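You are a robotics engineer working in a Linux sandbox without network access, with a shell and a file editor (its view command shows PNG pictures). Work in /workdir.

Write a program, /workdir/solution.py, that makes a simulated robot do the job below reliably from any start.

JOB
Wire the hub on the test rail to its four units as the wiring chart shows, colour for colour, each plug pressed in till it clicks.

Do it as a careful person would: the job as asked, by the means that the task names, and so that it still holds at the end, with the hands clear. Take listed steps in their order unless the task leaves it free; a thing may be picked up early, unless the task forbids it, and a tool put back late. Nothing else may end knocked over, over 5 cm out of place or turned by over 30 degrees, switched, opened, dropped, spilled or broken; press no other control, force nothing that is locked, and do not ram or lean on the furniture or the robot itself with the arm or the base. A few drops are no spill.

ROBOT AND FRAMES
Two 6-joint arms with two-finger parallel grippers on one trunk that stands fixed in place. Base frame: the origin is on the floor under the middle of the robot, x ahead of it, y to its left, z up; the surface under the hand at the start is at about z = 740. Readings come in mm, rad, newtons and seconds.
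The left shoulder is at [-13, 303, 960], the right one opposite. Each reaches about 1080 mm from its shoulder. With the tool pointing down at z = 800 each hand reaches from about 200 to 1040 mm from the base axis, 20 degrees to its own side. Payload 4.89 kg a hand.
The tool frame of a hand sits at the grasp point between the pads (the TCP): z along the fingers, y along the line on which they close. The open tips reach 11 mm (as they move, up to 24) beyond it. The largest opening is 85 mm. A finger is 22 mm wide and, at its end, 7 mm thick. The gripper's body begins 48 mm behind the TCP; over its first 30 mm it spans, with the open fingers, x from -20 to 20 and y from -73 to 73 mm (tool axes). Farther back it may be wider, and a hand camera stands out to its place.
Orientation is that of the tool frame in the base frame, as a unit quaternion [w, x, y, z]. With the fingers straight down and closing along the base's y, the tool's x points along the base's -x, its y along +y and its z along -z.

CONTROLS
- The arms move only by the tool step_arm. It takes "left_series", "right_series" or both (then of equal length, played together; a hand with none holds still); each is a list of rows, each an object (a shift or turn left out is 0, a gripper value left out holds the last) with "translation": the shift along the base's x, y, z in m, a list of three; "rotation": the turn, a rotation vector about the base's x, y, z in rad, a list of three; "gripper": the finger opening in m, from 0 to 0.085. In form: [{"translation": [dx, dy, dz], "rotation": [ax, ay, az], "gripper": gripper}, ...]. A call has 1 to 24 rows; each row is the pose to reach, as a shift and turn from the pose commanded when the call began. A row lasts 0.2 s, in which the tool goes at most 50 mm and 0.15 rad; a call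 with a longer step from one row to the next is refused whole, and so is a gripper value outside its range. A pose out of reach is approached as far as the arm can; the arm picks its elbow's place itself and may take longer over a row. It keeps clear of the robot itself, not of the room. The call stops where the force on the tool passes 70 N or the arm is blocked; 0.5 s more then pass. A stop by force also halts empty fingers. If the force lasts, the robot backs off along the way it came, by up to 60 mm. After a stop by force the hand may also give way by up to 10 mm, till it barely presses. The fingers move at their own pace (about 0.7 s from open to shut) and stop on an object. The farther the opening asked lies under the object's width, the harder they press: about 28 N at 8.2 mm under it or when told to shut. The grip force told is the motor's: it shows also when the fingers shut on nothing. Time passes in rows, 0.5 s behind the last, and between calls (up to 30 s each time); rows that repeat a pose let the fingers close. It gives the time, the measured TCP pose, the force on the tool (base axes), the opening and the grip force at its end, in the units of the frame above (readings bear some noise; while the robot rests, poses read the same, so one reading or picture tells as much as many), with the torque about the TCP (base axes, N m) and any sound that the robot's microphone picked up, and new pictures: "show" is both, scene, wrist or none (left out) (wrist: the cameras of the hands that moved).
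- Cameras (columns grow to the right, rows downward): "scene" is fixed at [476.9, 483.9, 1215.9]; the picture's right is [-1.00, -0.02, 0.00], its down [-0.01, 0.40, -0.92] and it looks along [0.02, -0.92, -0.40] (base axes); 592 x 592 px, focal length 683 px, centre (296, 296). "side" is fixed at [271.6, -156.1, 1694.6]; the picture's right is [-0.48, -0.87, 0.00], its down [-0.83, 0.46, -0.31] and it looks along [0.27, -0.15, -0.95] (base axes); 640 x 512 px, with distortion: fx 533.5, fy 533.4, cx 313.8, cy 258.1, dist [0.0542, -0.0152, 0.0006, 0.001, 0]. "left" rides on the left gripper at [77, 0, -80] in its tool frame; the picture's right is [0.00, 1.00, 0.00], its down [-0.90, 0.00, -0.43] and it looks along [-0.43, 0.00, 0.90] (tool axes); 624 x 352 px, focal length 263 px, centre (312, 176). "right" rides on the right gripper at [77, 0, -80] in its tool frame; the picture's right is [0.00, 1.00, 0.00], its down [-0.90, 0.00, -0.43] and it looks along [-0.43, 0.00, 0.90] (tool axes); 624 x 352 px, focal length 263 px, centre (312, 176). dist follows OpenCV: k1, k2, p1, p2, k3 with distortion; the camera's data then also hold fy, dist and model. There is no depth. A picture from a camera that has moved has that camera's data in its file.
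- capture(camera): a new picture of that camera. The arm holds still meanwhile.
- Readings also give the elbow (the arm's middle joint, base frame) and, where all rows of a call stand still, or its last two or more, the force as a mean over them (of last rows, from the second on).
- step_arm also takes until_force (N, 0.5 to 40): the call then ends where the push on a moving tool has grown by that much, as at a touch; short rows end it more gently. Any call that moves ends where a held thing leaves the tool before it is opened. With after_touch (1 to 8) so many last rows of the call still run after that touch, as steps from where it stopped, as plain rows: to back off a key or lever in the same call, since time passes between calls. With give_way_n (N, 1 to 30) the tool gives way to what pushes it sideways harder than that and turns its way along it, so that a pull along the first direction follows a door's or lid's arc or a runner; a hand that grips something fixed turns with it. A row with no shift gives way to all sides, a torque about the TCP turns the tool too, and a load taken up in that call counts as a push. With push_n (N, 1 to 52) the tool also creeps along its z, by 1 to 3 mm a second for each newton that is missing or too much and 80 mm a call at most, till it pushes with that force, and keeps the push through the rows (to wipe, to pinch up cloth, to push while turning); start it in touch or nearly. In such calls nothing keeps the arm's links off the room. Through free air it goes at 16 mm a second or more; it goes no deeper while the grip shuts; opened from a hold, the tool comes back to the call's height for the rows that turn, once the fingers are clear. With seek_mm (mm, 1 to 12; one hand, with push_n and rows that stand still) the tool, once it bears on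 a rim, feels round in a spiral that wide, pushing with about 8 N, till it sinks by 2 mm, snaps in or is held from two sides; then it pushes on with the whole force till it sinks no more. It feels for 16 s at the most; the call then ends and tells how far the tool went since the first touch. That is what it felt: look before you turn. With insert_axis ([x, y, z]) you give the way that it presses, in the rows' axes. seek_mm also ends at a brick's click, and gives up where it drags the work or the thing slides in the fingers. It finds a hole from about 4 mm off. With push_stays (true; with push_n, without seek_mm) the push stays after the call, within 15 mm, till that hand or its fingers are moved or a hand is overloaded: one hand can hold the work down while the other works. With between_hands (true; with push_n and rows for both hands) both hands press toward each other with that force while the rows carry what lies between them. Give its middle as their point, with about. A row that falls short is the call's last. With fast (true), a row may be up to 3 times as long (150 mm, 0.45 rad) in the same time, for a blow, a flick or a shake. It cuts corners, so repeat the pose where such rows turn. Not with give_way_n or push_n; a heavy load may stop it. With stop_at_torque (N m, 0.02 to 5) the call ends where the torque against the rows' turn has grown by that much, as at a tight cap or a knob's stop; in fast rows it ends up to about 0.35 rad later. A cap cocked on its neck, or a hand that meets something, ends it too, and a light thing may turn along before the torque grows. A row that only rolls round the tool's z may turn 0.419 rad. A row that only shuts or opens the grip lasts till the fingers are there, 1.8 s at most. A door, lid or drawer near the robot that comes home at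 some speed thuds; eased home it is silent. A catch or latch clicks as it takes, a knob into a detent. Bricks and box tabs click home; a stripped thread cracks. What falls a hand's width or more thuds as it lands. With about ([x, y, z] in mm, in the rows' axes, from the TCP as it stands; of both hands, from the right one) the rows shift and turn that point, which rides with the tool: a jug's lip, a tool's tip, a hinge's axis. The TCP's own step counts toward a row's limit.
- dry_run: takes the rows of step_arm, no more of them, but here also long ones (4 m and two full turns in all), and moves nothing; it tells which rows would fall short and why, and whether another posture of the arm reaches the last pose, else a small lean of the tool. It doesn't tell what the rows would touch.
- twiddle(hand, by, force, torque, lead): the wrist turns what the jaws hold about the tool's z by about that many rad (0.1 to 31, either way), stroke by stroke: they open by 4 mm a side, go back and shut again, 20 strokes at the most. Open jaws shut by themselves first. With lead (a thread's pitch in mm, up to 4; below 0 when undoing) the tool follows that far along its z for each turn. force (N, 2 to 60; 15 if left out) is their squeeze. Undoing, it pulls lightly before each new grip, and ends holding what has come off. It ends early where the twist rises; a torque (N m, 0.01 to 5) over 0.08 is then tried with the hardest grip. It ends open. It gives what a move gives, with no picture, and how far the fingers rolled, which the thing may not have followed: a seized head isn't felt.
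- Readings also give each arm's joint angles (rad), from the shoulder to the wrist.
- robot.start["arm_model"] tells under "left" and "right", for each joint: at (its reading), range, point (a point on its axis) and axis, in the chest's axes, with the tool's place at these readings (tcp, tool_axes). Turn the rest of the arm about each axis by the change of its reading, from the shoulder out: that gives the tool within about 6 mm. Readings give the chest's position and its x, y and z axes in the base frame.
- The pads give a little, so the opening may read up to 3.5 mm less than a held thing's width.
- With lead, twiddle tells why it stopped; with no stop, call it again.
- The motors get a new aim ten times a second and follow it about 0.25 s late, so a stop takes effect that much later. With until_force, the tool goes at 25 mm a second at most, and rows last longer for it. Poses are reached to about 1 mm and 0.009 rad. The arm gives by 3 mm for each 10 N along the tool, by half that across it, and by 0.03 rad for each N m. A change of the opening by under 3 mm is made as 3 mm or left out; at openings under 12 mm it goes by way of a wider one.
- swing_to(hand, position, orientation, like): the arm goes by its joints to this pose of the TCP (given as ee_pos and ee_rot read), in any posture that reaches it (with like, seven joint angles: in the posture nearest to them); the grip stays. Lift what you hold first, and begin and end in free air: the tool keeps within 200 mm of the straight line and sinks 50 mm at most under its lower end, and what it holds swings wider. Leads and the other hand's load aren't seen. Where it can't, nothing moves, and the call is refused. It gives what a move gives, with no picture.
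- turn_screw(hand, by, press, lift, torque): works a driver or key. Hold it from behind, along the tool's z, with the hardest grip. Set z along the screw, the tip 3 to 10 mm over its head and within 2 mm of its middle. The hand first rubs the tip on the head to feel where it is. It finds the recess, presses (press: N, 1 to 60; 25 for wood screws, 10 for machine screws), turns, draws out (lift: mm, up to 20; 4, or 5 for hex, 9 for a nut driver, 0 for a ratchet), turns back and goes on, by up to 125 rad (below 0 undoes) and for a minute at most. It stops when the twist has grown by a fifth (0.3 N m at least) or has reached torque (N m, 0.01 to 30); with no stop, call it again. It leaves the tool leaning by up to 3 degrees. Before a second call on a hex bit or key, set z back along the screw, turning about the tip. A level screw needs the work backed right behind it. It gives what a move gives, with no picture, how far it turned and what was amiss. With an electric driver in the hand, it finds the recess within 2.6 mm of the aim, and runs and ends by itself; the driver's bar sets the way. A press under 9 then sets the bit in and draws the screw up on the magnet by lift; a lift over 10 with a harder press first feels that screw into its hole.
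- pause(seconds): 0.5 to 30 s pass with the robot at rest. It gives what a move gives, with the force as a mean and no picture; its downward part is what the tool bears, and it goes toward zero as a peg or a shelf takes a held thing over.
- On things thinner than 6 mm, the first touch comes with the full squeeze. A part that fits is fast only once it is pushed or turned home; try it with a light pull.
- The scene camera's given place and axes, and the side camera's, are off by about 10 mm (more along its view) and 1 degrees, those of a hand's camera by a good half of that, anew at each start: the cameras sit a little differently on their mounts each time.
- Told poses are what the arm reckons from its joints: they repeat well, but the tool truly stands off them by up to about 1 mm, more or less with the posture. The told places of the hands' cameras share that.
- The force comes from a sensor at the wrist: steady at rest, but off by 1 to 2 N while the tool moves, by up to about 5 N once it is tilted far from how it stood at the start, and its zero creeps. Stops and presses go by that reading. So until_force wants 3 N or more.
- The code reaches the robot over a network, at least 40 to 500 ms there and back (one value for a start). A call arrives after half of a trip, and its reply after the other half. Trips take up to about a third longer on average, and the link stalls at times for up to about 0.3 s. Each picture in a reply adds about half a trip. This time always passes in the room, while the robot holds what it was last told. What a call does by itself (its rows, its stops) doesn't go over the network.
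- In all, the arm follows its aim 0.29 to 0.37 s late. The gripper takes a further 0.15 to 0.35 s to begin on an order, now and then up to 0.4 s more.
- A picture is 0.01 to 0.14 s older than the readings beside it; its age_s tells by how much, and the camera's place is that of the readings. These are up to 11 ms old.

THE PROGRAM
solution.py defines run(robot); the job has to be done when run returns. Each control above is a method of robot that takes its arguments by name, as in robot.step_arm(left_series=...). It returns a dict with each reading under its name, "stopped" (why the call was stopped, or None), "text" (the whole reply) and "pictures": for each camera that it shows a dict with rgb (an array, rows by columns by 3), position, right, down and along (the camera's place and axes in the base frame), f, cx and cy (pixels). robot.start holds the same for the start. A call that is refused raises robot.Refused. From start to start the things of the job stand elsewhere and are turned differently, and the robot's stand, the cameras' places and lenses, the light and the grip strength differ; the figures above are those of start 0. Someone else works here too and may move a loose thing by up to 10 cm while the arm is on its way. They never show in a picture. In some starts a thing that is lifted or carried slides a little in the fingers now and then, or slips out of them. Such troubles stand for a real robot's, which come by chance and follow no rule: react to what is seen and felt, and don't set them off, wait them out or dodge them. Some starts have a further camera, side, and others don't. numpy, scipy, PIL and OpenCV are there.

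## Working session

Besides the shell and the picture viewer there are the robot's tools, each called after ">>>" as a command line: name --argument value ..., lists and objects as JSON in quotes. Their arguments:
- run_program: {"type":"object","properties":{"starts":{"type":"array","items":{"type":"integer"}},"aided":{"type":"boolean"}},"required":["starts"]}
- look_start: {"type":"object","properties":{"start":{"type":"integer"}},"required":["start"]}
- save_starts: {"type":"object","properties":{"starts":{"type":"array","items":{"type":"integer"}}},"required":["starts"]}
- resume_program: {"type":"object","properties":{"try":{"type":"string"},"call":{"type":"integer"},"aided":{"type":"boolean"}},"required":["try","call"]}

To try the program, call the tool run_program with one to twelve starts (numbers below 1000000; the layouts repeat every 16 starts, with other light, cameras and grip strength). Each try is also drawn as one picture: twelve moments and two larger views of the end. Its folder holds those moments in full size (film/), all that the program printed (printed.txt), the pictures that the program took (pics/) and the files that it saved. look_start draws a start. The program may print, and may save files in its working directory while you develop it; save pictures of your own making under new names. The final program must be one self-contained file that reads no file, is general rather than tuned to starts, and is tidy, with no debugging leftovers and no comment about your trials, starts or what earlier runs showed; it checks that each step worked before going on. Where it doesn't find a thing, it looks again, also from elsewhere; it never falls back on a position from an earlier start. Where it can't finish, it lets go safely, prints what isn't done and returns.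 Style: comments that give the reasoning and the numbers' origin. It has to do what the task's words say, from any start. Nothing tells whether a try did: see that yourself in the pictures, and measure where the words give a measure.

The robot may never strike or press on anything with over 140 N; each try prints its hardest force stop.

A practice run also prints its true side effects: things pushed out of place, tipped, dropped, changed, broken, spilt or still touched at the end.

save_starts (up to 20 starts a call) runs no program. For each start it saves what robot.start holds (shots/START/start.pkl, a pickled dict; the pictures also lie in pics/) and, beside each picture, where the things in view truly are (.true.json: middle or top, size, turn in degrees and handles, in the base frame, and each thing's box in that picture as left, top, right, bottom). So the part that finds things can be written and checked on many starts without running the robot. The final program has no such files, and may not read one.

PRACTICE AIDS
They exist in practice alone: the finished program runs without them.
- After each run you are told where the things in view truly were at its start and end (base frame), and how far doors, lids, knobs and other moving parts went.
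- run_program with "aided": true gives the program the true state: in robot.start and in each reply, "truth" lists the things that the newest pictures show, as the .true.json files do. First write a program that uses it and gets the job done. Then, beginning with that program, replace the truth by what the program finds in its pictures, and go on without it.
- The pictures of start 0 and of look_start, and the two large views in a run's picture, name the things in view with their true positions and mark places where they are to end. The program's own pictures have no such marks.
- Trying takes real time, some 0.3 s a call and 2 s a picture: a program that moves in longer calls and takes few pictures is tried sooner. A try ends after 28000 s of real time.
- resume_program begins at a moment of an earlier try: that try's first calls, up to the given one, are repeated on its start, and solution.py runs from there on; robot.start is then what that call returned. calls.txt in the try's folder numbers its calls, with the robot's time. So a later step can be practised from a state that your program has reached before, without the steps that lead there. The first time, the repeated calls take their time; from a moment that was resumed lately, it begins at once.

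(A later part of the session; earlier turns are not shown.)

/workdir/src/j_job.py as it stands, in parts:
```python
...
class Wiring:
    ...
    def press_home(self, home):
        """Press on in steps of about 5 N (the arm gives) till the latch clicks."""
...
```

```bash
cd /workdir && cat src/d_rail.py src/e_leads.py src/f_fit.py
```

```text
# ---------------------------------------------------------------------------------------------
# The rail. Its frame lies on the bench under the hub's middle, in the plane of the sockets:
# x points into the sockets, y to the left along the rail, z up.
# ---------------------------------------------------------------------------------------------

def socket_point(name):
    return np.array([0.0, SOCKETS[name], SOCKET_HEIGHT])


def correlate(patch, pattern):
    """Normalised correlation; 4 grey levels are added to the spread so that grain scores low."""
    pattern = pattern - pattern.mean()
    ones = np.ones_like(pattern) / pattern.size
    mean, square, product = (cv2.matchTemplate(a, b, cv2.TM_CCORR) for a, b in
                             ((patch, ones), (patch ** 2, ones), (patch, pattern / pattern.size)))
    return product / (pattern.std() * np.sqrt(np.maximum(square - mean ** 2, 0) + 4.0 ** 2))


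def socket_match(view, rail, middle, reach_y, reach_z, per_mm):
    """How much each place of the front plane, within reach of `middle` (rail frame), looks like
    a socket: a light frame of 16 x 11 round a dark slot of 12 x 7. Rows run up, columns left."""
    def grid(half_y, half_z):
        ny, nz = round(half_y * per_mm), round(half_z * per_mm)
        return np.meshgrid(np.arange(-ny, ny + 1) / per_mm, np.arange(-nz, nz + 1) / per_mm)

    y, z = grid(8, 5)
    pattern = cv2.GaussianBlur(np.float32((abs(y) > 6.0) | (abs(z) > 3.5)), (0, 0), 0.5 * per_mm)
    y, z = grid(8 + reach_y, 5 + reach_z)
    pixels = view.project(rail.to_world(middle + np.stack([0 * y, y, z], -1)))
    # The darkest channel keeps the white frame and dims the units' colours.
    patch = sample(view.darkest, pixels)
    # The rail's black groove fits the frame's level bars too, so the upright bars must also fit.
    band = slice(3 * per_mm, -3 * per_mm)
    return correlate(patch, pattern) * np.clip(correlate(patch[band], pattern[band]) / 0.6, 0, 1)


def search_rail(view, guess, reach_x, reach_y, yaws, heights):
    """The rail pose near `guess` whose eight sockets fit one picture best, and the mean match."""
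    xs = np.arange(-reach_x, reach_x + 1, 1.5)
    span = reach_y + 260
    scores = np.float32([socket_match(view, guess, np.array([x, 0, SOCKET_HEIGHT]), span, 0, 2)[0] for x in xs])
    scores = ndimage.maximum_filter(np.clip(scores, 0, 1), (1, 3))
    eye = guess.to_local(view.camera.pos)
    best = (-1.0, guess)
    for yaw, height in itertools.product(yaws, heights):
        # Sockets at another height show on this plane as a row that is scaled about the camera.
        scale = (eye[2] - SOCKET_HEIGHT) / (eye[2] - SOCKET_HEIGHT - height)
        total = 0
        for along in SOCKETS.values():
            dx, dy, _ = scale * along * turn(yaw)[:, 1]
            total += cv2.warpAffine(scores, np.float32([[1, 0, -2 * dy], [0, 1, -dx / 1.5]]), scores.shape[::-1])
        row, column = np.unravel_index(np.argmax(total), total.shape)
        if total.max() / 8 > best[0]:
            middle = eye[:2] + (np.array([xs[row], column / 2 - span]) - eye[:2]) / scale
            best = (total.max() / 8, guess @ Pose([*middle, height], turn(yaw)))
    return best[1], best[0]


def spot_socket(view, rail, name, reach):
    """A socket's middle as this picture shows it (rail frame), or None if it isn't plain."""
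    per_mm = 4
    match = socket_match(view, rail, socket_point(name), reach, reach, per_mm)
    row, column = np.unravel_index(np.argmax(match), match.shape)
    if match.max() < 0.65 or not (0 < row < match.shape[0] - 1 and 0 < column < match.shape[1] - 1):
        return None

    def peak(a, b, c):
        return 0.5 * (a - c) / (a - 2 * b + c - 1e-9)

    dy = column + peak(*match[row, column - 1:column + 2])
    dz = row + peak(*match[row - 1:row + 2, column])
    return socket_point(name) + [0, dy / per_mm - reach, dz / per_mm - reach]


def fit_rail_and_mount(views, rails):
    """Adjust the rail's pose and the camera's mounting together to the sockets in all views.
    `rails` holds a rough rail pose for each view. Returns rail, mount, sightings, miss in px."""
    rail, unknowns = rails[-1], np.zeros(10)

    def moved(x):
        return rail @ Pose(x[6:9], turn(x[9]))

    for reach in (4, 2):
        seen = []
        for view, rough in zip(views, rails):
            spots = {name: spot_socket(view, rough, name, reach) for name in SOCKETS}
            seen += [(view, socket_point(name), view.project(rough.to_world(spot)))
                     for name, spot in spots.items() if spot is not None]

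        def misses(x):
            cameras = {view: view.told.nudged(x[:6]) for view in views}
            pose = moved(x)
            pixels = [view.project(pose.to_world(point), cameras[view]) - pixel for view, point, pixel in seen]
            # The mounting is stated to be off by about 6 mm and 0.01 rad; a sighting by 0.3 px.
            return np.concatenate(pixels + [0.3 * x[:3] / 6, 0.3 * x[3:6] / 0.01])

        fit = least_squares(misses, unknowns, loss="soft_l1", f_scale=0.4, x_scale=[1, 1, 1, .01, .01, .01, 1, 1, 1, 1])
        unknowns = fit.x
        for view in views:
            view.camera = view.told.nudged(unknowns[:6])
        rails = [moved(unknowns)] * len(views)
    return moved(unknowns), unknowns[:6], len(seen), float(np.median(abs(fit.fun)))


# ---------------------------------------------------------------------------------------------
# Finding cables and plugs. From here on all places are in the rail's frame.
# ---------------------------------------------------------------------------------------------

# The leads' colours as multiples of the bench's, which takes out the light and the colour cast.
PAINT = {"red": (1.12, 0.33, 0.31), "yellow": (1.30, 1.00, 0.33),
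         "green": (0.34, 0.85, 0.46), "blue": (0.34, 0.56, 1.13)}
WHITE = (1.58, 1.47, 1.48)
WORK_AREA = np.array([[-385.0, -325.0], [6.0, 312.0]])      # the free bench before the rail

# A plug, from its body's middle, x toward the nose: (from x, to x, half width, half height) of
# the cable's sleeve, the coloured boot, the white body and the white nose.
PLUG_PARTS = np.array([[-21.0, -14.0, 2.2, 2.2], [-14.0, -8.0, 5.1, 3.1],
                       [-8.0, 8.0, 7.4, 5.0], [8.0, 15.0, 5.1, 2.5]])
TIP = 24.0      # the nearly shut fingertips' reach beyond the TCP


def box_corners(low, high):
    return np.array(list(itertools.product(*zip(low, high))), float)


PLUG_CORNERS = np.concatenate([box_corners((a, -y, -z), (b, y, z)) for a, b, y, z in PLUG_PARTS])


def gripper_tiers(opening):
    """The gripper as tiers that widen upward: (height above the tips, half x, half y)."""
    half = opening / 2
    return [(0, 11, half + 7), (18, 13.5, half + 12), (30, 13.5, half + 18),
            (39, 20, half + 32), (55, 20, half + 47), (88, 40, 62)]


def chroma(rgb):
    """A colour's departure from grey, whatever its brightness (damped in the dark)."""
    rgb = np.asarray(rgb, np.float32)
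    mean = rgb.mean(axis=-1, keepdims=True)
    return (rgb - mean) / (mean + 0.08)


def tint_maps(light):
    """For each lead, how much of its colour each pixel holds."""
    seen = chroma(cv2.GaussianBlur(light, (0, 0), 0.6))
    strength = np.linalg.norm(seen, axis=-1) + 1e-6
    maps = {}
    for colour, paint in PAINT.items():
        full = chroma(paint)
        hue_match = seen @ full / (strength * np.linalg.norm(full))
        # Red and yellow, the nearest pair, are 45 degrees of hue apart: cut off at about 20.
        maps[colour] = np.clip(strength / np.linalg.norm(full), 0, 1) * np.clip((hue_match - 0.9) / 0.06, 0, 1)
    return maps


class Look:
    """A view with maps of where it shows each lead's colour and a plug's white. A map has two
    layers: the share seen (0 to 1), and whether the pixel can tell anything at all."""

    def __init__(self, view):
        self.view, self.project, self.eye = view, view.project, view.camera.pos
        self.clear = np.ones_like(view.darkest)     # not hidden by the fingers
        tiers = gripper_tiers(view.opening)
        for side, ((low, x, y), (high, _, _)) in itertools.product((-1, 1), zip(tiers[:-1], tiers[1:])):
            finger = box_corners((-x, side * view.opening / 2, TIP - high), (x, side * y, TIP - low))
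            cv2.fillConvexPoly(self.clear, cv2.convexHull(np.int32(view.project(view.tool.to_world(finger)))), 0)
        # The units (from 38 mm up) and the chart behind them have the leads' colours too.
        self.before_rail = self.clear * (view.on_level(view.pixels, 38)[..., 0] < -1)
        on_bench = (self.before_rail > 0) & in_work_area(view.on_level(view.pixels, 0))
        if on_bench.sum() < 2000:
            on_bench[:len(on_bench) // 3] = True
        self.light = view.rgb / np.median(view.rgb[on_bench], axis=0).astype(np.float32)

    @cached_property
    def tints(self):
        return {colour: np.dstack([tint * self.before_rail, self.before_rail])
                for colour, tint in tint_maps(self.light).items()}

    @cached_property
    def white(self):
        """Brighter, in all channels, than the bench nearby (the arm casts wide shadows)."""
        darkest = self.light.min(axis=-1)
        nearby = cv2.medianBlur(np.uint8(np.clip(np.where(self.before_rail, darkest, 1) * 100, 0, 255)), 61)
        share = np.clip((darkest * 100 / np.maximum(nearby, 40) - 1.05) / 0.25, 0, 1)
        return np.float32(np.dstack([share * self.clear, self.clear]))


def in_work_area(points):
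    return np.all((points[..., :2] > WORK_AREA[0]) & (points[..., :2] < WORK_AREA[1]), -1)


def votes(looks, maps, points):
    """The sum of the maps at these points over the looks that show them, and how many do."""
    both = sum(sample(values, look.project(points)) for look, values in zip(looks, maps))
    return both[..., 0], both[..., 1]


def thinned(points, cell):
    return points[np.unique(np.round(points / cell), axis=0, return_index=True)[1]]


def find_cable(looks, colour):
    """Points of a lead: each pixel of its colour is set at the height where the looks agree."""
    heights = np.arange(2.0, 100.0, 1.5)
    maps = [cv2.GaussianBlur(look.tints[colour], (0, 0), 0.8) for look in looks]
    found = [np.zeros((0, 3))]
    for look, layers in zip(looks, maps):
        tint = layers[..., 0]
        crest = (tint > 0.45) & (tint > 0.9 * cv2.dilate(tint, np.ones((3, 3))))
        pixels = np.argwhere(crest)[:, ::-1]
        if len(pixels):
            points = np.stack([look.view.on_level(pixels, height) for height in heights], 1)
            total, count = votes(looks, maps, points)
            # Few looks agree by chance more easily than many, hence the 0.6.
            agreement = np.where(in_work_area(points) & (count > 2.5), total / (count + 0.6), 0) - 0.0005 * heights
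            best = points[np.arange(len(points)), agreement.argmax(axis=1)]
            found.append(best[agreement.max(axis=1) > 0.45])
    points = np.concatenate(found)
    if len(points):
        points = points[cKDTree(points).query_ball_point(points, 3.5, return_length=True) >= 6]
    return thinned(points, 2.0)


def plug_likeness(looks, colour, positions, rots):
    """How much the looks show a plug of this colour at each of the poses, from 0 to 1."""
    def mean(maps, spots):
        total, count = votes(looks, maps, positions[:, None] + np.einsum("nij,kj->nki", rots, np.float32(spots)))
        return (total / (count + 0.2)).mean(axis=1)

    tints, whites = [look.tints[colour] for look in looks], [look.white for look in looks]
    boot = mean(tints, [(-11.5, -3.2, 1), (-11.5, 3.2, 1), (-11.5, 0, 1), (-17, 0, 0), (-22, 0, 0)])
    body = mean(whites, [(x, y, 3.5) for x in (-3, 4) for y in (-3.5, 3.5)])
    nose = mean(whites, [(12, -2, 1.5), (12, 2, 1.5)])
    beside = mean(tints, [(-20, -7, 0), (-20, 7, 0), (0, 0, 3)])
    return np.sqrt(boot * body) * (0.7 + 0.3 * nose) * (1 - 0.5 * beside)


def find_plugs(looks, colour, cable):
    """Rough poses of likely plugs, as (likeness, pose): each cable point is tried as a boot."""
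    boots = thinned(cable, 2.5)
    if len(boots):
        ring = np.array([turn(yaw)[:, 0] * 11 + 2 * UP for yaw in range(0, 360, 20)])
        total, count = votes(looks, [look.white for look in looks], boots[:, None] + ring)
        boots = boots[(total / (count + 0.2)).max(axis=1) > 0.25]
    if not len(boots):
        return []
    turns = np.array([turn(yaw, pitch) for yaw in range(0, 360, 10) for pitch in (-45, -20, 0, 20)])
    rots = np.tile(turns, (len(boots), 1, 1))
    positions = np.repeat(boots, len(turns), axis=0) + 11.5 * rots[:, :, 0]
    likeness = plug_likeness(looks, colour, positions, rots) * (positions[:, 2] > 2) - 0.1 * abs(rots[:, 2, 0])
    found = []
    while len(found) < 4 and likeness.max() > 0.3:
        best = likeness.argmax()
        found.append((float(likeness[best]), Pose(positions[best], rots[best])))
        likeness[np.linalg.norm(positions - positions[best], axis=1) < 14] = 0
    return found


def boot_seen(look, colour, plug):
    """How much of the lead's colour one look shows where this plug's boot should be."""
    spots = plug.to_world([(-12, -3, 1), (-12, 3, 1), (-12, 0, 1), (-17, 0, 0)])
    return float(sample(tint_maps(look.light)[colour], look.project(spots)).mean())


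# ---------------------------------------------------------------------------------------------
# A plug's exact pose, by drawing it over the pictures till the drawing fits
# ---------------------------------------------------------------------------------------------

def draw_plug(view, poses, pixels):
    """For each pose, the share of each pixel that each of the plug's 12 near faces covers."""
    eye = poses[0].to_local(view.camera.pos)
    quads, facing = [], []
    for part, (back, front, half_y, half_z) in enumerate(PLUG_PARTS):
        middle, half = np.array([(back + front) / 2, 0, 0]), np.array([(front - back) / 2, half_y, half_z])
        # The sleeve is round: a box that is turned to face the camera has the same outline.
        axes = turn(roll=np.degrees(np.arctan2(-eye[1], eye[2]))) if part == 0 else np.eye(3)
        toward = (eye - middle) @ axes
        for axis in range(3):
            corners = np.roll([[1, -1, -1], [1, 1, -1], [1, 1, 1], [1, -1, 1]], axis, axis=1) * half
            corners[:, axis] *= 1 if toward[axis] > 0 else -1
            quads.append(corners @ axes.T + middle)
            facing.append(abs(toward[axis]) > half[axis])
    quads = np.float32([view.project(pose.to_world(quads)) for pose in poses])
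    sides = np.roll(quads, -1, axis=2) - quads
    inward = sides[..., ::-1] * np.float32([1, -1]) / (np.linalg.norm(sides, axis=-1, keepdims=True) + 1e-6)
    inward *= np.sign(np.sum(inward * (quads.mean(axis=2, keepdims=True) - quads), -1, keepdims=True))
    depth = inward @ np.float32(pixels.T) - np.sum(inward * quads, -1, keepdims=True)
    edge = np.tanh(depth / 0.95) / 2        # an edge is blurred over about two pixels
    faces = np.maximum(edge[:, :, 0] + edge[:, :, 2], 0) * np.maximum(edge[:, :, 1] + edge[:, :, 3], 0)
    faces = (faces * np.float32(facing)[:, None]).reshape(len(poses), 4, 3, -1)
    # The parts stand in a row, so those nearer to the camera along it hide the others.
    free = np.ones((len(poses), 1, len(pixels)), np.float32)
    for part in np.argsort(np.maximum(PLUG_PARTS[:, 0] - eye[0], eye[0] - PLUG_PARTS[:, 1])):
        cover = np.minimum(faces[:, part].sum(axis=1, keepdims=True), 1)
        faces[:, part] *= free
        free = free * (1 - cover)
    return faces.reshape(len(poses), 12, -1).transpose(0, 2, 1)


class Patch:
    """The pixels round a plug in one look, unmixed into the lead's colour and white. They are
    explained by evenly shaded faces over a background that is smooth on a coarse grid, so
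    shadows and clutter do little harm."""

    def __init__(self, look, colour, pose):
        self.view = look.view
        per_mm = look.view.focal / np.linalg.norm(pose.pos - look.eye)
        mask = np.zeros(look.clear.shape, np.uint8)
        cv2.fillConvexPoly(mask, cv2.convexHull(np.int32(look.project(pose.to_world(PLUG_CORNERS)))), 1)
        margin = round(3 + 3 * per_mm)
        mask = cv2.dilate(mask, cv2.getStructuringElement(cv2.MORPH_ELLIPSE, (2 * margin + 1,) * 2))
        self.pixels = np.argwhere(mask)[:, ::-1]
        self.values = np.float32(np.linalg.pinv(np.transpose([PAINT[colour], WHITE])) @ look.light[mask > 0].T)
        cell = self.pixels / (3.0 + 2 * per_mm)
        knots = np.unique(np.concatenate([np.floor(cell) + d for d in itertools.product((0, 1), (0, 1))]), axis=0)
        self.smooth = np.float32(np.prod(np.maximum(1 - abs(cell[:, None] - knots), 0), axis=-1))
        self.ramps = np.float32((self.pixels - look.project(pose.pos)) / (8 * per_mm))
        # The shades' usual values, and how firmly (in pixels' worth) they are held to them: six
        # coloured faces, six white ones, six ramps over the body's faces, and the background.
        counts = (6, 6, 6, len(knots))
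        self.usual = np.float32(np.repeat([[0.8, 0, 0, 0], [0, 0.75, 0, 0.6]], counts, axis=1))
        self.hold = np.float32(np.repeat([[2, 100, 100, 0.1], [20, 1, 3, 0.05]], counts, axis=1))

    def equations(self, poses):
        """The misfit at poses[0] and its least-squares equations for steps to the other poses."""
        faces = draw_plug(self.view, poses, self.pixels)
        free = 1 - faces.sum(axis=2)
        faces = np.dstack([faces, faces[..., 6:9] * self.ramps[:, :1], faces[..., 6:9] * self.ramps[:, 1:]])
        basis = np.hstack([faces[0], free[0, :, None] * self.smooth])
        misfit, matrix, gradient = 0, 0, 0
        for values, usual, hold in zip(self.values, self.usual, self.hold):
            weight = np.ones(len(basis), np.float32)
            for _ in range(2):
                weighted = basis.T * weight
                normal = np.linalg.inv(weighted @ basis + np.diag(hold))
                shades = normal @ (weighted @ values + hold * usual)
                rest = values - basis @ shades
                weight = 1 / (1 + (rest / 0.15) ** 2)
            slopes = (faces[1:] - faces[0]) @ shades[:18] + (free[1:] - free[0]) * (self.smooth @ shades[18:])
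            taken_up = (basis @ (normal @ (weighted @ slopes.T))).T        # by a change of the shades
            misfit += -0.15 ** 2 * np.log(weight).sum() + hold @ (shades - usual) ** 2
            matrix += ((slopes - taken_up) * weight) @ slopes.T
            gradient += (slopes * weight) @ rest
        return misfit, matrix, gradient


def fit_plug(looks, colour, starts, expected, spread):
    """The pose that fits best, from any of the starts. It is drawn to `expected`, which is good
    to `spread` (mm and rad, in the plug's axes). Returns the pose and its misfit per pixel."""
    patches = [Patch(look, colour, expected) for look in looks]
    probe = np.array([0.1, 0.1, 0.1, 0.01, 0.01, 0.01])
    pull = 0.05 * (probe / spread) ** 2     # 0.05 is about the misfit that noise and shading add
    results = []
    for pose in starts:
        for _ in range(12):
            poses = [pose] + [pose.nudged(step) for step in np.diag(probe)]
            misfit, matrix, gradient = map(sum, zip(*(patch.equations(poses) for patch in patches)))
            off = pose.inverse() @ expected
            off = np.concatenate([off.pos, Rotation.from_matrix(off.rot).as_rotvec()]) / probe
            step = np.linalg.solve(matrix + np.diag(pull + 5e-5), gradient + pull * off)
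            pose = pose.nudged(step * probe * min(1.4, 20 / (abs(step).max() + 1e-9)))
            if abs(step).max() < 0.3:
                break
        results.append((misfit + pull @ off ** 2, pose))
    misfit, pose = min(results, key=lambda result: result[0])
    return pose, misfit / sum(len(patch.pixels) for patch in patches)
```

```bash
cd /workdir && cat src/g_chart.py src/h_scene.py src/i_plan.py dev.py build.sh off.py
```

```text
# ---------------------------------------------------------------------------------------------
# The chart
# ---------------------------------------------------------------------------------------------

def read_chart(view):
    """The two sockets of each colour, or None if this view doesn't show them plainly.

    The chart draws the units in their order on the rail, with a line going down from each
    socket. So a level cut just under the sockets meets eight lines, whose colours tell it all."""
    rays = view.rays(view.pixels)
    behind_rail = view.camera.pos + rays * (60 - view.camera.pos[0]) / np.maximum(rays[..., :1], 1e-3)
    on_chart = behind_rail[..., 2] > 75     # over the units, so no real lead is read
    if on_chart.sum() < 2000:
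        return None
    bright = view.rgb[on_chart & (view.darkest > np.percentile(view.darkest[on_chart], 80))]
    tints = tint_maps(view.rgb * np.float32(WHITE / np.median(bright, axis=0)))
    tally = Counter()
    for row in range(len(on_chart)):
        lines = []
        for colour, tint in tints.items():
            runs = ndimage.find_objects(ndimage.label((tint[row] > 0.45) & on_chart[row])[0])
            lines += [(view.on_level([run.start, row], -1e3)[1], colour) for run, in runs if 2 <= run.stop - run.start <= 14]
        order = tuple(colour for _, colour in sorted(lines, reverse=True))
        if sorted(order) == sorted(COLOURS * 2):
            tally[order] += 1
    if not tally or max(tally.values()) < max(3, 0.7 * sum(tally.values())):
        return None
    order = tally.most_common(1)[0][0]
    return {colour: [name for name, drawn in zip(SOCKETS, order) if drawn == colour] for colour in COLOURS}


# ---------------------------------------------------------------------------------------------
# What lies on the bench
# ---------------------------------------------------------------------------------------------

PLUG_SKIN = np.array([(x, y, z) for x in (-7, -2.5, 2.5, 7) for y in (-6, -2, 2, 6) for z in (-3, 3)]
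                     + [(x, y, 0) for x in (-11, 13) for y in (-3, 3)], float)


def seated_pose(socket):
    """A plug that is home: its body touches the socket's face."""
    return Pose(socket_point(socket) - [8, 0, 0], np.eye(3))


def right_way_up(plug):
    """A plug looks the same after half a turn about its nose; take the axes with z upward."""
    return plug if plug.rot[2, 2] >= 0 else plug.nudged([0, 0, 0, np.pi, 0, 0])


def nearest_looks(looks, plug, count):
    """The nearest looks in which the fingers hide little of this plug."""
    corners = plug.to_world(PLUG_CORNERS)
    clear = [look for look in looks if sample(look.clear, look.project(corners)).mean() > 0.8]
    return sorted(clear, key=lambda look: np.linalg.norm(look.eye - plug.pos))[:count]


def likeness_at(looks, colour, plug):
    return float(plug_likeness(looks, colour, plug.pos[None], right_way_up(plug).rot[None])[0])


Sighting = namedtuple("Sighting", "colour pose likeness misfit")


class Scene:
    """The cables and the loose plugs, as a round of looks shows them."""

    def __init__(self, looks, seated):
        self.looks = looks
        self.cables = {colour: find_cable(looks, colour) for colour in COLOURS}
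        self.seated = {socket: colour for socket, colour in seated.items()
                       if likeness_at(looks, colour, seated_pose(socket)) > 0.25}
        sightings = [sighting for colour in COLOURS for sighting in self.sight_plugs(colour)]
        # A cable that passes a foreign plug's nose looks like a boot on it. Of two claims to one
        # white body, that one stands whose drawing fits better.
        sightings = [s for s in sightings if not any(
            np.linalg.norm(other.pose.pos - s.pose.pos) < 9.5 and other.misfit < s.misfit for other in sightings)]
        sightings.sort(key=lambda s: -s.likeness)
        self.loose = {colour: [s.pose for s in sightings if s.colour == colour][:self.ends_left(colour)]
                      for colour in COLOURS}

    def ends_left(self, colour):
        return 2 - list(self.seated.values()).count(colour)

    def sight_plugs(self, colour):
        if not self.ends_left(colour):
            return
        for likeness, rough in find_plugs(self.looks, colour, self.cables[colour]):
            looks = nearest_looks(self.looks, rough, 4)
            if likeness < 0.4 or not looks or any(
                    np.linalg.norm(rough.pos - seated_pose(socket).pos) < 14 for socket in self.seated):
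                continue
            starts = [rough @ Pose(np.zeros(3), turn(roll=roll)) for roll in (0, 60, -60)]
            pose, misfit = fit_plug(looks, colour, starts, rough, np.array([5, 5, 5, 3, 0.5, 0.5]))
            likeness = likeness_at(self.looks, colour, pose)
            if likeness > 0.45:
                yield Sighting(colour, right_way_up(pose), likeness, misfit)

    def points(self, colour):
        """Points on one lead, with its plugs."""
        plugs = self.loose[colour] + [seated_pose(s) for s, c in self.seated.items() if c == colour]
        return np.concatenate([thinned(self.cables[colour], 4.0)] + [plug.to_world(PLUG_SKIN) for plug in plugs])

    def others(self, colour):
        return np.concatenate([self.points(other) for other in COLOURS if other != colour])


# ---------------------------------------------------------------------------------------------
# Choosing where to take hold
# ---------------------------------------------------------------------------------------------

PLUG_OPENING = 23.0         # 4 mm of play on each side of the body
CABLE_OPENING = 16.0
YAW_RANGE = (-130.0, 150.0)     # what the last joint allows anywhere over the work area

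Grip = namedtuple("Grip", "cost tool opening on_bench")


def hand_outline(opening):
    """Points on the gripper, the wrist, the gripper's cable box and the camera (tool frame)."""
    tiers = gripper_tiers(opening)
    points = []
    for height in [*range(0, 100, 6), 39, 55, 88, 130, 180, 240, 300]:
        _, x, y = max(tier for tier in tiers if tier[0] <= height)
        points += [(i * x, j * y, TIP - height) for i in (-1, 0, 1) for j in (-1, 0, 1) if i or j]
    return np.concatenate([points, box_corners((-66, -20, -135), (-40, 20, -85)),
                           box_corners((50, -24, -112), (104, 24, -66))])


def room(points):
    """The least distance of the points from what stands fixed on the bench."""
    x, y, z = points.T
    beside = abs(y) - 250
    return min(np.max([-x, z - 73, 39 - z, beside], axis=0).min(),          # the units
               np.max([8 - x, z - 40, beside], axis=0).min(),               # the rail under them
               np.max([28 - x, z - 130, beside], axis=0).min(),             # their aerials
               np.max([0.81 * (60 + 0.72 * z - x), z - 270], axis=0).min(),     # the leaning chart
               np.max([315 - y, z - 80], axis=0).min(),                     # other work, to the left
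               (y - WALL).min())


def reachable(tool, outline, margin):
    yaw = angles(tool.rot @ TOOL_DOWN)[0]
    return (tool.to_world(WRIST)[1] >= WRIST_LIMIT and YAW_RANGE[0] < yaw < YAW_RANGE[1]
            and room(tool.to_world(outline)) >= margin)


def backed(tool, distance):
    return tool.shifted(-distance * tool.rot[:, 2])


def raised(tool, height):
    """The tool, drawn back along its fingers till their tips are at least this high."""
    return backed(tool, max(0, height - tool.to_world([0, 0, TIP])[2]) / -tool.rot[2, 2])


def crowding(tool, opening, points):
    """How much of these points is in the gripper's way as it comes down along its fingers.
    What only the upper parts meet is brushed aside and counts less."""
    x, y, z = tool.to_local(points).T
    depth = np.max([np.min([half_x - abs(x), half_y - abs(y), TIP - z - height], axis=0)
                    for height, half_x, half_y in gripper_tiers(opening)], axis=0)
    return float(np.sum(np.clip((depth + 3.5) / 3, 0, 1) * np.where(TIP - z < 18, 1, 0.15)))


def tool_for_plug(socket, held):
    """The tool's pose with the held plug home in the socket, or None if there is none. Near the
    wall the tool may lean 4 degrees more than it should: the slot has that much play."""
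    for roll in (0, -2, -4):
        tool = seated_pose(socket) @ Pose(np.zeros(3), turn(roll=roll)) @ held.inverse()
        if tool.to_world(WRIST)[1] >= WRIST_LIMIT + 1:
            return tool if reachable(tool, hand_outline(15), -0.5) else None
    return None


def grip_on_plug(scene, colour, plug, socket):
    """The best grip across a plug's body that also gets it into the socket (if one is given).

    The pads end 3.5 mm short of the body's front, to stay off the socket's face. Tilted by up
    to 13 degrees about the nose, they hold the body by two opposite edges, without turning it;
    so the wrist can keep off the wall while the plug is level."""
    own = scene.points(colour)
    x, y, z = plug.to_local(own).T
    between_jaws = ((x > -17) & (x < 16) & (np.hypot(y, z) < 9.5)) | ((x > -45) & (x <= -17) & (abs(y) < 7.5))
    points = np.concatenate([own[~between_jaws], scene.others(colour)])
    outline = hand_outline(PLUG_OPENING)
    grips = []
    for lean, tilt in itertools.product((3, 12, 22), (0, -6, 6, -12, 12)):
        down = turn(roll=tilt) @ -UP
        rot = turn(roll=tilt) @ turn(pitch=lean) @ TOOL_DOWN
        tips = np.array([4.5 - 11 * np.cos(np.radians(lean)), 0, 0])
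        tool = plug @ Pose(tips - TIP * rot[:, 2], rot)
        # From the plug's axis the tips go down to the bench, or 3 mm past the body.
        sinks = -(plug.rot @ down)[2]
        if sinks < 0.6:
            continue
        to_bench = (tool.to_world(outline)[:, 2].min() - 0.3) / sinks
        tool = tool.shifted(plug.rot @ down * min(to_bench, 8))
        overlap = min(to_bench, 8) + 5 - 7.4 * abs(np.sin(np.radians(tilt))) + 5 * np.sin(np.radians(lean))
        if overlap < 3.3 or not (reachable(tool, outline, 3) and reachable(raised(tool, 90), outline, 10)):
            continue
        if socket:
            home = seated_pose(socket) @ plug.inverse() @ tool
            if home.to_world(WRIST)[1] < WRIST_LIMIT + 1:
                continue
        cost = crowding(tool, PLUG_OPENING, points) + 0.05 * lean + 0.06 * abs(tilt) + 0.25 * max(0, 7 - overlap)
        grips.append(Grip(cost, tool, PLUG_OPENING, to_bench < 8))
    return min(grips, key=lambda grip: grip.cost, default=None)


def grip_on_cable(scene, colour, unwanted, motion):
    """The best grip on a cable for dragging it by `motion`. `unwanted` rates a point for it.
    The tool may lean along the cable, which reaches what lies by the wall."""
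    cable, own, others = scene.cables[colour], scene.points(colour), scene.others(colour)
    outline = hand_outline(CABLE_OPENING)
    best = None
    for point in sorted(thinned(cable, 6.0), key=unwanted):
        if best and best.cost < unwanted(point):
            break
        near = cable[np.linalg.norm(cable - point, axis=1) < 9]
        if len(near) < 5 or any(np.linalg.norm(plug.pos - point) < 34 for plug in scene.loose[colour]):
            continue
        middle = near.mean(axis=0)
        along = np.linalg.svd(near[:, :2] - middle[:2])[2][0]
        yaw = np.degrees(np.arctan2(along[1], along[0]))
        x, y, z = Pose(middle, turn(yaw)).to_local(own).T
        points = np.concatenate([own[(abs(y) > 6) | (abs(z) > 25)], others])
        for flip, lean in itertools.product((0, 180), (0, -15, 15, -30, 30, -45)):
            rot = turn(yaw + flip, lean) @ TOOL_DOWN
            # The pads' lowest corners go 10 mm under the cable, or down to the bench.
            corner = rot @ [11 * np.sign(lean), 0, TIP]
            tool = Pose([*middle[:2], max(middle[2] - 10, 0.3)] - corner, rot)
            cost = unwanted(point) + 0.03 * abs(lean) + 0.002 * abs(angles(rot @ TOOL_DOWN)[0])
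            if best and best.cost < cost:
                continue
            end = motion @ tool
            turned = angles(end.rot @ TOOL_DOWN)[0] - angles(rot @ TOOL_DOWN)[0]
            if (abs(turned) < 150 and tool.to_world(outline)[:, 2].min() > 0 and reachable(tool, outline, 6)
                    and reachable(raised(tool, 90), outline, 10) and reachable(end, outline, 6)):
                cost += crowding(tool, CABLE_OPENING, points) + 0.3 * crowding(end, CABLE_OPENING, others)
                if not best or cost < best.cost:
                    best = Grip(cost, tool, CABLE_OPENING, middle[2] < 10)
    return best


def flat_motion(start, heading, end, new_heading):
    """The motion over the bench that takes a point and a heading (degrees) to new ones."""
    return Pose([*end[:2], 0], turn(new_heading)) @ Pose([*start[:2], 0], turn(heading)).inverse()


def lanes(scene):
    """For each lead a place along the rail, near its own and 95 mm from the next."""
    middles = {colour: cable[:, 1].mean() for colour, cable in scene.cables.items() if len(cable)}
    order = sorted(middles, key=middles.get)
    steps = 95.0 * np.arange(len(order))
    even = isotonic_regression([middles[colour] for colour in order] - steps).x
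    return dict(zip(order, np.clip(even, -105, 250 - steps[-1]) + steps))


# ======================= DEV ONLY =======================
import pickle as _pk, time as _tm, traceback as _tb
_LOG = open('log.txt', 'w')
_REC = []
def _fmt(x):
    if isinstance(x, Pose): return '<%s|%s>' % (','.join('%.1f' % v for v in x.pos), ','.join('%.0f' % v for v in angles(x.rot if x.rot[2, 2] > -0.3 else x.rot @ TOOL_DOWN)))
    if isinstance(x, Grip): return 'G(%.1f %s)' % (x.cost, _fmt(x.tool))
    if isinstance(x, (tuple, list)): return '[' + ' '.join(_fmt(v) for v in x) + ']'
    if isinstance(x, np.ndarray): return str(np.round(x, 1).tolist())
    if isinstance(x, (float, np.floating)): return '%.2f' % x
    if isinstance(x, (Scene, Look, View)): return ''
    return str(x)
def _log(*a):
    _LOG.write(' '.join(_fmt(v) for v in a) + '\n'); _LOG.flush()
_N = [0]
_move = Hand.move
def _dmove(self, *t, **k):
    if not hasattr(self.robot, '_wrapped'):
        f = self.robot.step_arm
        def g(**kw):
            _N[0] += 1
            r = f(**kw)
            bad = [k for k in r if 'leant' in k]
            if bad: _log('  !!', _N[0], bad); print('LEANT', bad)
            return r
        self.robot.step_arm = g; self.robot._wrapped = 1
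    ok = _move(self, *t, **k)
    r = self.reply
    if not ok or r.get('heard') or k.get('rest') == 3 or k.get('rest') == 7:
        _log('    call', _N[0], 't', r['time_s'], self.pose, 'w', self.width, 'F', self.force, (r['stopped'] or '')[:70].replace('stopped in row', '').replace('(right hand)', ''), r.get('heard') or '')
    return ok
Hand.move = _dmove
def _wrap(name):
    f = getattr(Wiring, name)
    def g(self, *a):
        _log(' >' + name, _N[0], *a)
        out = f(self, *a)
        if out is not None: _log(' <' + name, out)
        return out
    setattr(Wiring, name, g)
for _n in ('drag', 'free_plug', 'wire', 'pick_plug', 'put_down', 'topple'):
    if hasattr(Wiring, _n): _wrap(_n)
def _wrapout(name):
    f = getattr(Wiring, name)
    def g(self, *a):
        out = f(self, *a)
        _log('  =' + name, _N[0], out, 'face %.1f' % self.face)
        return out
    setattr(Wiring, name, g)
for _n in ('line_up', 'press_home', 'carry', 'find_chart'): _wrapout(_n)
def _wrapfn(name, show):
    f = globals()[name]
    def g(*a):
        out = f(*a)
        _log('   ', name, show(out))
        return out
    globals()[name] = g
_wrapfn('search_rail', lambda o: o); _wrapfn('fit_rail_and_mount', lambda o: (o[0], o[1][:3], o[1][3:] * 1000, o[2], o[3])); _wrapfn('read_chart', lambda o: o)
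_spot = spot_socket
def spot_socket(view, rail, name, reach):
    out = _spot(view, rail, name, reach)
    if reach == 2.5: _log('    spot', None if out is None else out - socket_point(name))
    return out
_look = Hand.look
def _dlook(self, *t, **k):
    v = _look(self, *t, **k)
    p = dict(self.reply['pictures']['right']); p['rgb'] = cv2.imencode('.png', np.asarray(p['rgb']))[1]
    v.number = len(_REC)
    _REC.append((_N[0], p, (self.frame.pos, self.frame.rot), self.mount, (self.pose.pos, self.pose.rot), self.width, self.reply.get('truth')))
    return v
Hand.look = _dlook
_survey = Wiring.survey
def _dsurvey(self):
    t = _tm.process_time()
    before = dict(self.seated)
    s = _survey(self)
    _log('SURVEY call', _N[0], 'looks', s.looks[0].view.number, 't', self.hand.reply['time_s'], 'cpu %.0f' % (_tm.process_time() - t), 'seated', len(s.seated),
         'LOST' if len(before) > len(s.seated) else '', ' '.join('%.2f' % likeness_at(s.looks, c, seated_pose(k)) for k, c in before.items()))
    _log('  ', *[(c[0], s.loose[c]) for c in COLOURS if s.ends_left(c)])
    return s
Wiring.survey = _dsurvey
_run = run
def run(robot):
    t = _tm.time()
    try:
        _run(robot)
    except Exception:
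        _log(_tb.format_exc()); print(_tb.format_exc()[-600:])
    _log('END real', _tm.time() - t)
    _pk.dump(_REC, open('rec.pkl', 'wb'))
#!/bin/bash
cd /workdir; cat src/[a-p]_*.py > final.py; if [ "$1" = final ]; then cp final.py solution.py; else cat final.py dev.py $1 > solution.py; fi; python -m pyflakes final.py 2>/dev/null; python -c "import ast;ast.parse(open('solution.py').read())"
import pickle, time, glob
for f in sorted(glob.glob('/workdir/src/[a-p]_*.py')): exec(compile(open(f).read(), f, 'exec'))
def view_of(r, rail, mount):
    w,x,y,z=r['right_ee_rot']
    tool=rail.inverse()@Pose(r['right_ee_pos'],Rotation.from_quat([x,y,z,w]).as_matrix())
    return View(r['pictures']['right'],rail,mount,tool,r['right_grip_width'])
def load(s):
    log,p,r,m=pickle.load(open(f'runs/010_start{s}/out2.pkl','rb'))
    rail=Pose(p,r)
    return log,rail,m
def truth(log,rail):
    T={}
    for l in log:
        for t in l.get('truth',[]):
            if 'lead plug' in t['name']: T[(t['name'].split()[0],tuple(t['centre']))]=(t['name'].split()[0],rail.to_local(t['centre']),t['yaw']+90,t['tilt'],t['foot_top_z'])
    return list(T.values())
```

```bash
cd /workdir; grep -n "SURVEY\|>wire\|=line_up\|=press" runs/013_start0/log.txt | head -50 | cut -c1-170
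```

```text
11:SURVEY call 17 looks 8 t 47.30 cpu 5 seated 0  
15:SURVEY call 34 looks 15 t 96.20 cpu 5 seated 0  
20:SURVEY call 52 looks 22 t 146.40 cpu 7 seated 0  
25:SURVEY call 70 looks 29 t 199.10 cpu 6 seated 0  
29:SURVEY call 87 looks 36 t 252.30 cpu 7 seated 0  
34:SURVEY call 105 looks 43 t 299.80 cpu 6 seated 0  
39:SURVEY call 123 looks 50 t 346.60 cpu 7 seated 0  
41: >wire 123  green <-196.5,-178.0,4.6|-22,-1,-3> COMPASS G(0.6 <-206.2,-172.8,27.0|-21,11,-3>)
47:  =line_up 134 [<-7.6,0.7,23.5|0,-10,-3> <-19.7,-124.3,76.0|1,10,-3>] face 0.0
50:  =line_up 139 [<-7.7,0.5,23.7|0,-11,-2> <-17.9,-124.3,74.6|1,11,-2>] face 2.1
53:  =line_up 144 [<-7.2,0.4,23.8|0,-11,-2> <-17.5,-124.4,74.5|1,11,-2>] face 2.1
57:  =line_up 151 [<-7.7,1.0,23.9|-0,-8,-3> <-19.0,-124.0,76.7|0,8,-3>] face 0.0
61:  =line_up 158 [<-7.7,0.6,24.4|0,-11,-2> <-17.9,-124.7,75.2|1,11,-3>] face 2.3
64:  =line_up 163 [<-7.6,0.7,23.8|-0,-10,-2> <-17.3,-124.3,74.4|0,10,-2>] face 2.4
67:  =line_up 168 [<-7.6,0.5,24.0|-0,-10,-2> <-18.4,-124.5,75.6|0,10,-2>] face 1.4
71:  =line_up 175 [<-7.6,0.8,23.8|-0,-8,-2> <-17.1,-124.7,75.7|-0,8,-2>] face 1.7
75:SURVEY call 191 looks 69 t 497.80 cpu 6 seated 0  
77: >wire 191  red <-186.7,-69.1,4.8|-15,-1,-1> HUB 2 G(3.0 <-192.4,-62.0,28.2|-14,2,-13>)
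83:  =line_up 202 [<-6.9,0.6,22.9|-0,-2,-12> <-14.1,21.3,75.1|0,2,-12>] face 1.5
86:  =line_up 207 [<-6.9,0.8,23.1|-1,-1,-11> <-13.9,20.7,75.6|-0,1,-11>] face 1.4
89:  =line_up 212 [<-7.4,0.5,23.3|-0,-1,-9> <-14.2,20.3,75.9|-0,1,-9>] face 1.5
93:  =line_up 219 [<-7.2,0.7,23.5|-1,0,-7> <-14.6,19.5,77.6|-1,-0,-7>] face 0.4
96:  =line_up 224 [<-7.1,0.5,23.6|-0,1,-7> <-13.6,19.6,77.0|-1,-1,-7>] face 1.0
99:  =line_up 229 [<-7.6,0.6,23.9|-0,-0,-7> <-13.8,19.6,76.3|-0,0,-7>] face 1.8
102:  =line_up 234 [<-7.6,0.7,24.1|-1,-1,-7> <-13.5,19.5,76.0|-1,1,-7>] face 2.5
106:  =line_up 241 [<-7.4,0.8,23.6|-1,3,-6> <-12.8,19.0,77.1|-2,-3,-6>] face 1.4
110:SURVEY call 257 looks 87 t 648.20 cpu 6 seated 0  
115:SURVEY call 275 looks 94 t 697.60 cpu 7 seated 0  
117: >wire 275  yellow <-183.5,266.0,5.2|7,-0,-0> AIRSPEED G(3.2 <-194.0,259.7,29.3|4,11,12>)
124:  =line_up 288 [<-10.1,0.2,29.3|1,-8,15> <-20.4,118.3,79.7|-1,8,15>] face 1.9
134:  =press_home 300 False face 1.9
135:  =line_up 302 [None None] face 1.9
138:SURVEY call 315 looks 105 t 805.90 cpu 8 seated 0  
140: >wire 315  green <-124.7,-90.8,4.6|-10,-2,-1> HUB 1 G(0.2 <-131.7,-89.3,24.8|-10,1,-1>)
146:  =line_up 326 [<-8.3,0.4,21.0|0,-1,-2> <-14.7,51.5,73.4|0,1,-2>] face 1.9
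149:  =line_up 331 [<-8.7,0.2,21.2|-0,-1,-2> <-14.3,51.6,73.1|-0,1,-2>] face 2.7
152:  =line_up 336 [<-8.8,0.6,21.4|-0,-1,-2> <-14.3,51.8,73.1|-0,1,-2>] face 2.8
155:  =line_up 341 [<-9.1,0.4,21.5|-0,-1,-2> <-14.5,51.5,73.2|-0,1,-2>] face 2.9
158:  =line_up 346 [<-9.0,0.4,21.7|-0,-2,-3> <-14.6,51.7,73.1|-0,2,-2>] face 3.0
161:  =line_up 351 [<-9.0,0.7,21.7|-1,-2,-3> <-14.7,51.9,73.4|-1,2,-3>] face 3.0
164:  =line_up 356 [<-9.1,0.5,21.6|-1,-3,-3> <-15.9,51.6,73.9|-0,3,-3>] face 2.1
167:  =line_up 361 [<-8.8,0.5,21.7|-0,-2,-2> <-14.4,51.5,73.1|-0,2,-2>] face 3.0
171:SURVEY call 377 looks 121 t 953.00 cpu 8 seated 0  
173: >wire 377  red <-168.2,-13.8,4.6|7,-1,-0> HUB 2 G(0.2 <-175.4,-14.7,24.6|7,2,-0>)
180:  =line_up 389 [<-7.9,0.2,20.3|-0,-2,-1> <-14.0,17.4,72.4|-0,2,-1>] face 2.5
184:  =line_up 396 [<-8.5,0.3,20.9|0,-1,2> <-17.0,16.4,75.1|0,1,2>] face -0.1
191:  =press_home 404 True face -0.1
192:SURVEY call 414 looks 132 t 1040.10 cpu 7 seated 1  0.62
197:SURVEY call 432 looks 139 t 1087.80 cpu 6 seated 1  0.62
199: >wire 432  red <-173.2,94.1,5.3|51,-5,-1> RECEIVER G(0.5 <-177.3,89.5,24.8|51,-2,-1>)
```

```bash
cd /workdir && sed -n '41,56p;117,137p;173,215p' runs/013_start0/log.txt | cut -c1-190; grep -c "press_home.*True" runs/013_start0/log.txt; grep  "press_home" runs/013_start0/log.txt
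```

```text
 >wire 123  green <-196.5,-178.0,4.6|-22,-1,-3> COMPASS G(0.6 <-206.2,-172.8,27.0|-21,11,-3>)
 >pick_plug 123  green <-196.5,-178.0,4.6|-22,-1,-3> COMPASS G(0.6 <-206.2,-172.8,27.0|-21,11,-3>)
    call 130 t 368.40 <-206.0,-173.3,25.8|-20,11,-3> w 15.20 F [-0.6, 1.0, 3.5]  
 <pick_plug <-6.7,0.0,22.8|0,-12,-4>
  =carry 132 True face 0.0
    spot [0.0, 0.4, 0.0]
  =line_up 134 [<-7.6,0.7,23.5|0,-10,-3> <-19.7,-124.3,76.0|1,10,-3>] face 0.0
    call 136 t 389.90 <-24.5,-124.5,75.4|1,10,-3> w 15.20 F [-1.5, 0.5, -0.3]  12 : the force on the tool changed by as mu 
    spot [0.0, 0.4, 0.0]
  =line_up 139 [<-7.7,0.5,23.7|0,-11,-2> <-17.9,-124.3,74.6|1,11,-2>] face 2.1
    call 141 t 399.40 <-24.9,-123.7,74.8|1,11,-2> w 15.20 F [-1.8, 0.0, -0.3]  10 : the force on the tool changed by as mu 
    spot [0.0, 0.1, -0.3]
  =line_up 144 [<-7.2,0.4,23.8|0,-11,-2> <-17.5,-124.4,74.5|1,11,-2>] face 2.1
    call 146 t 407.40 <-26.5,-125.3,74.0|1,11,-2> w 15.20 F [-0.2, 0.2, 0.3]  5 : the force on the tool changed by as muc 
    spot [0.0, 0.3, -0.1]
    spot [0.0, 0.7, -0.1]
 >wire 275  yellow <-183.5,266.0,5.2|7,-0,-0> AIRSPEED G(3.2 <-194.0,259.7,29.3|4,11,12>)
 >pick_plug 275  yellow <-183.5,266.0,5.2|7,-0,-0> AIRSPEED G(3.2 <-194.0,259.7,29.3|4,11,12>)
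    call 282 t 719.30 <-193.7,260.1,27.5|5,11,12> w 15.60 F [0.0, -0.7, 2.8]  
 <pick_plug <-5.7,0.0,24.6|0,-12,11>
  =carry 284 True face 1.9
    spot [0.0, 0.2, 0.0]
    spot [0.0, 0.4, 0.3]
  =line_up 288 [<-10.1,0.2,29.3|1,-8,15> <-20.4,118.3,79.7|-1,8,15>] face 1.9
    call 291 t 750.90 <-24.2,118.9,79.3|-1,8,15> w 15.60 F [-13.4, -1.6, 2.4]  
    call 292 t 752.70 <-24.0,118.8,79.3|-1,8,15> w 15.60 F [-16.4, 0.2, 2.8]  
    call 293 t 754.50 <-21.6,118.7,79.6|-1,8,15> w 15.20 F [-14.6, -1.7, 2.7]  
    call 294 t 756.30 <-21.4,118.8,79.7|-1,8,15> w 15.20 F [-18.4, -2.3, 4.1]  
    call 295 t 758.10 <-20.8,118.8,79.8|-1,7,15> w 15.20 F [-20.3, -2.5, 4.7]  
    call 296 t 759.80 <-19.5,118.8,79.8|-1,7,15> w 15.20 F [-20.9, -2.7, 4.9]  
    call 297 t 761.60 <-17.8,118.5,80.4|-1,7,15> w 15.20 F [-20.8, -0.7, 4.9]  
    call 298 t 763.40 <-16.5,118.7,80.3|-1,7,15> w 15.20 F [-21.2, -2.8, 5.8]  
    call 299 t 765.20 <-15.0,118.7,80.4|-1,7,15> w 15.20 F [-21.6, -3.1, 5.7]  
  =press_home 300 False face 1.9
  =line_up 302 [None None] face 1.9
 >put_down 302 <-5.7,0.0,24.6|0,-12,11>
    call 305 t 785.70 <-169.5,113.5,32.9|0,3,-0> w 15.20 F [0.2, -0.4, 0.8]  7 : the force on the tool changed by as muc 
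 >wire 377  red <-168.2,-13.8,4.6|7,-1,-0> HUB 2 G(0.2 <-175.4,-14.7,24.6|7,2,-0>)
 >pick_plug 377  red <-168.2,-13.8,4.6|7,-1,-0> HUB 2 G(0.2 <-175.4,-14.7,24.6|7,2,-0>)
    call 383 t 974.00 <-176.0,-14.7,23.5|7,2,0> w 22.80 F [0.8, -0.8, 0.5]  10 : the force on the tool changed by as mu 
    call 385 t 977.80 <-176.0,-14.8,23.8|7,2,0> w 14.80 F [0.5, -0.8, 0.2]  
 <pick_plug <-7.3,0.0,19.4|-0,-3,-0>
  =carry 387 True face 2.5
    spot [0.0, 0.2, 0.2]
  =line_up 389 [<-7.9,0.2,20.3|-0,-2,-1> <-14.0,17.4,72.4|-0,2,-1>] face 2.5
    call 391 t 996.30 <-23.6,17.3,72.5|-0,2,-1> w 14.80 F [-0.3, -0.5, 0.5]  5 : the force on the tool changed by as muc 
    spot [0.0, 0.4, 0.0]
    spot [0.0, 0.4, -0.0]
  =line_up 396 [<-8.5,0.3,20.9|0,-1,2> <-17.0,16.4,75.1|0,1,2>] face -0.1
    call 398 t 1009.10 <-21.1,17.0,73.9|0,0,2> w 14.80 F [-1.4, -0.6, -0.6]  12 : the force on the tool changed by as mu 
    call 399 t 1011.70 <-20.3,16.6,73.8|0,0,2> w 14.80 F [-10.5, -0.6, -0.0]  
    call 400 t 1013.50 <-20.0,16.5,73.8|0,-0,1> w 14.80 F [-14.1, -2.0, 1.2]  
    call 401 t 1015.30 <-18.6,16.3,74.0|0,-0,1> w 14.80 F [-13.6, -1.7, 1.0]  
    call 402 t 1017.10 <-18.1,16.3,74.0|0,-0,1> w 14.80 F [-16.2, -1.9, 1.8]  
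    call 403 t 1018.90 <-14.9,16.3,73.6|0,0,1> w 14.80 F [-10.6, -1.5, 0.2]  snap
  =press_home 404 True face -0.1
SURVEY call 414 looks 132 t 1040.10 cpu 7 seated 1  0.62
   [r [<-165.8,94.8,5.6|45,-3,0>]] [y [<-169.3,114.1,8.6|-3,-3,7> <-160.3,135.9,5.6|33,-1,2>]] [g [<-161.3,-99.0,4.5|-25,-1,-1> <-151.0,58.7,6.3|25,-10,-0>]] [b [<-184.0,142.3,4.8|6,-1,0>]]
 >drag 414 G(0.2 <-334.7,82.2,24.3|-68,-0,0>) <-53.3,-106.3,0.0|-22,-0,0>
    call 418 t 1058.80 <-334.9,82.2,23.4|-68,0,0> w 15.90 F [1.0, -0.6, 0.8]  10 : the force on the tool changed by as mu 
    call 420 t 1062.60 <-334.8,82.2,23.7|-68,0,0> w 3.20 F [0.5, -0.5, 0.2]  
SURVEY call 432 looks 139 t 1087.80 cpu 6 seated 1  0.62
   [r [<-173.2,94.1,5.3|51,-5,-1>]] [y [<-168.8,116.0,8.7|-2,0,7> <-160.3,137.0,5.4|32,-1,2>]] [g [<-161.2,-99.1,4.4|-25,-1,-1> <-150.9,54.3,6.2|22,-11,-0>]] [b [<-176.0,149.1,4.7|5,-1,1> <-
 >wire 432  red <-173.2,94.1,5.3|51,-5,-1> RECEIVER G(0.5 <-177.3,89.5,24.8|51,-2,-1>)
 >pick_plug 432  red <-173.2,94.1,5.3|51,-5,-1> RECEIVER G(0.5 <-177.3,89.5,24.8|51,-2,-1>)
    call 438 t 1106.00 <-177.0,89.6,23.7|51,-2,-1> w 22.80 F [0.5, -0.6, 0.4]  9 : the force on the tool changed by as muc 
    call 440 t 1109.80 <-177.0,89.6,24.0|51,-2,-1> w 14.80 F [0.4, -0.3, 0.7]  
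 <pick_plug <-6.2,0.0,18.4|0,-3,1>
  =carry 442 True face -0.1
    spot [0.0, 0.4, 0.0]
  =line_up 444 [<-7.2,0.6,19.4|-1,-1,-2> <-15.6,205.7,73.6|-1,1,-2>] face -0.1
    spot [0.0, 0.1, 0.3]
  =line_up 449 [<-7.8,0.5,20.0|-1,-1,-2> <-14.4,205.5,72.8|-1,1,-2>] face 1.8
    call 451 t 1140.50 <-20.6,205.4,72.2|-1,1,-2> w 14.80 F [-1.2, -0.7, -0.2]  12 : the force on the tool changed by as mu 
    spot [0.0, 0.1, 0.1]
  =line_up 454 [<-7.9,0.7,20.4|-1,-1,-2> <-13.7,205.4,72.3|-0,1,-2>] face 2.6
    call 456 t 1149.00 <-22.3,205.4,72.1|-0,1,-2> w 14.80 F [-0.2, -0.5, 1.1]  6 : the force on the tool changed by as muc 
    spot [0.0, 0.3, 0.1]
    spot [0.0, -0.0, 0.3]
  =line_up 461 [<-7.9,0.2,20.3|-1,-1,-2> <-15.2,205.8,73.8|-1,1,-2>] face 1.0
1
  =press_home 300 False face 1.9
  =press_home 404 True face -0.1
  =press_home 983 False face -0.8
  =press_home 1180 False face 0.7
```

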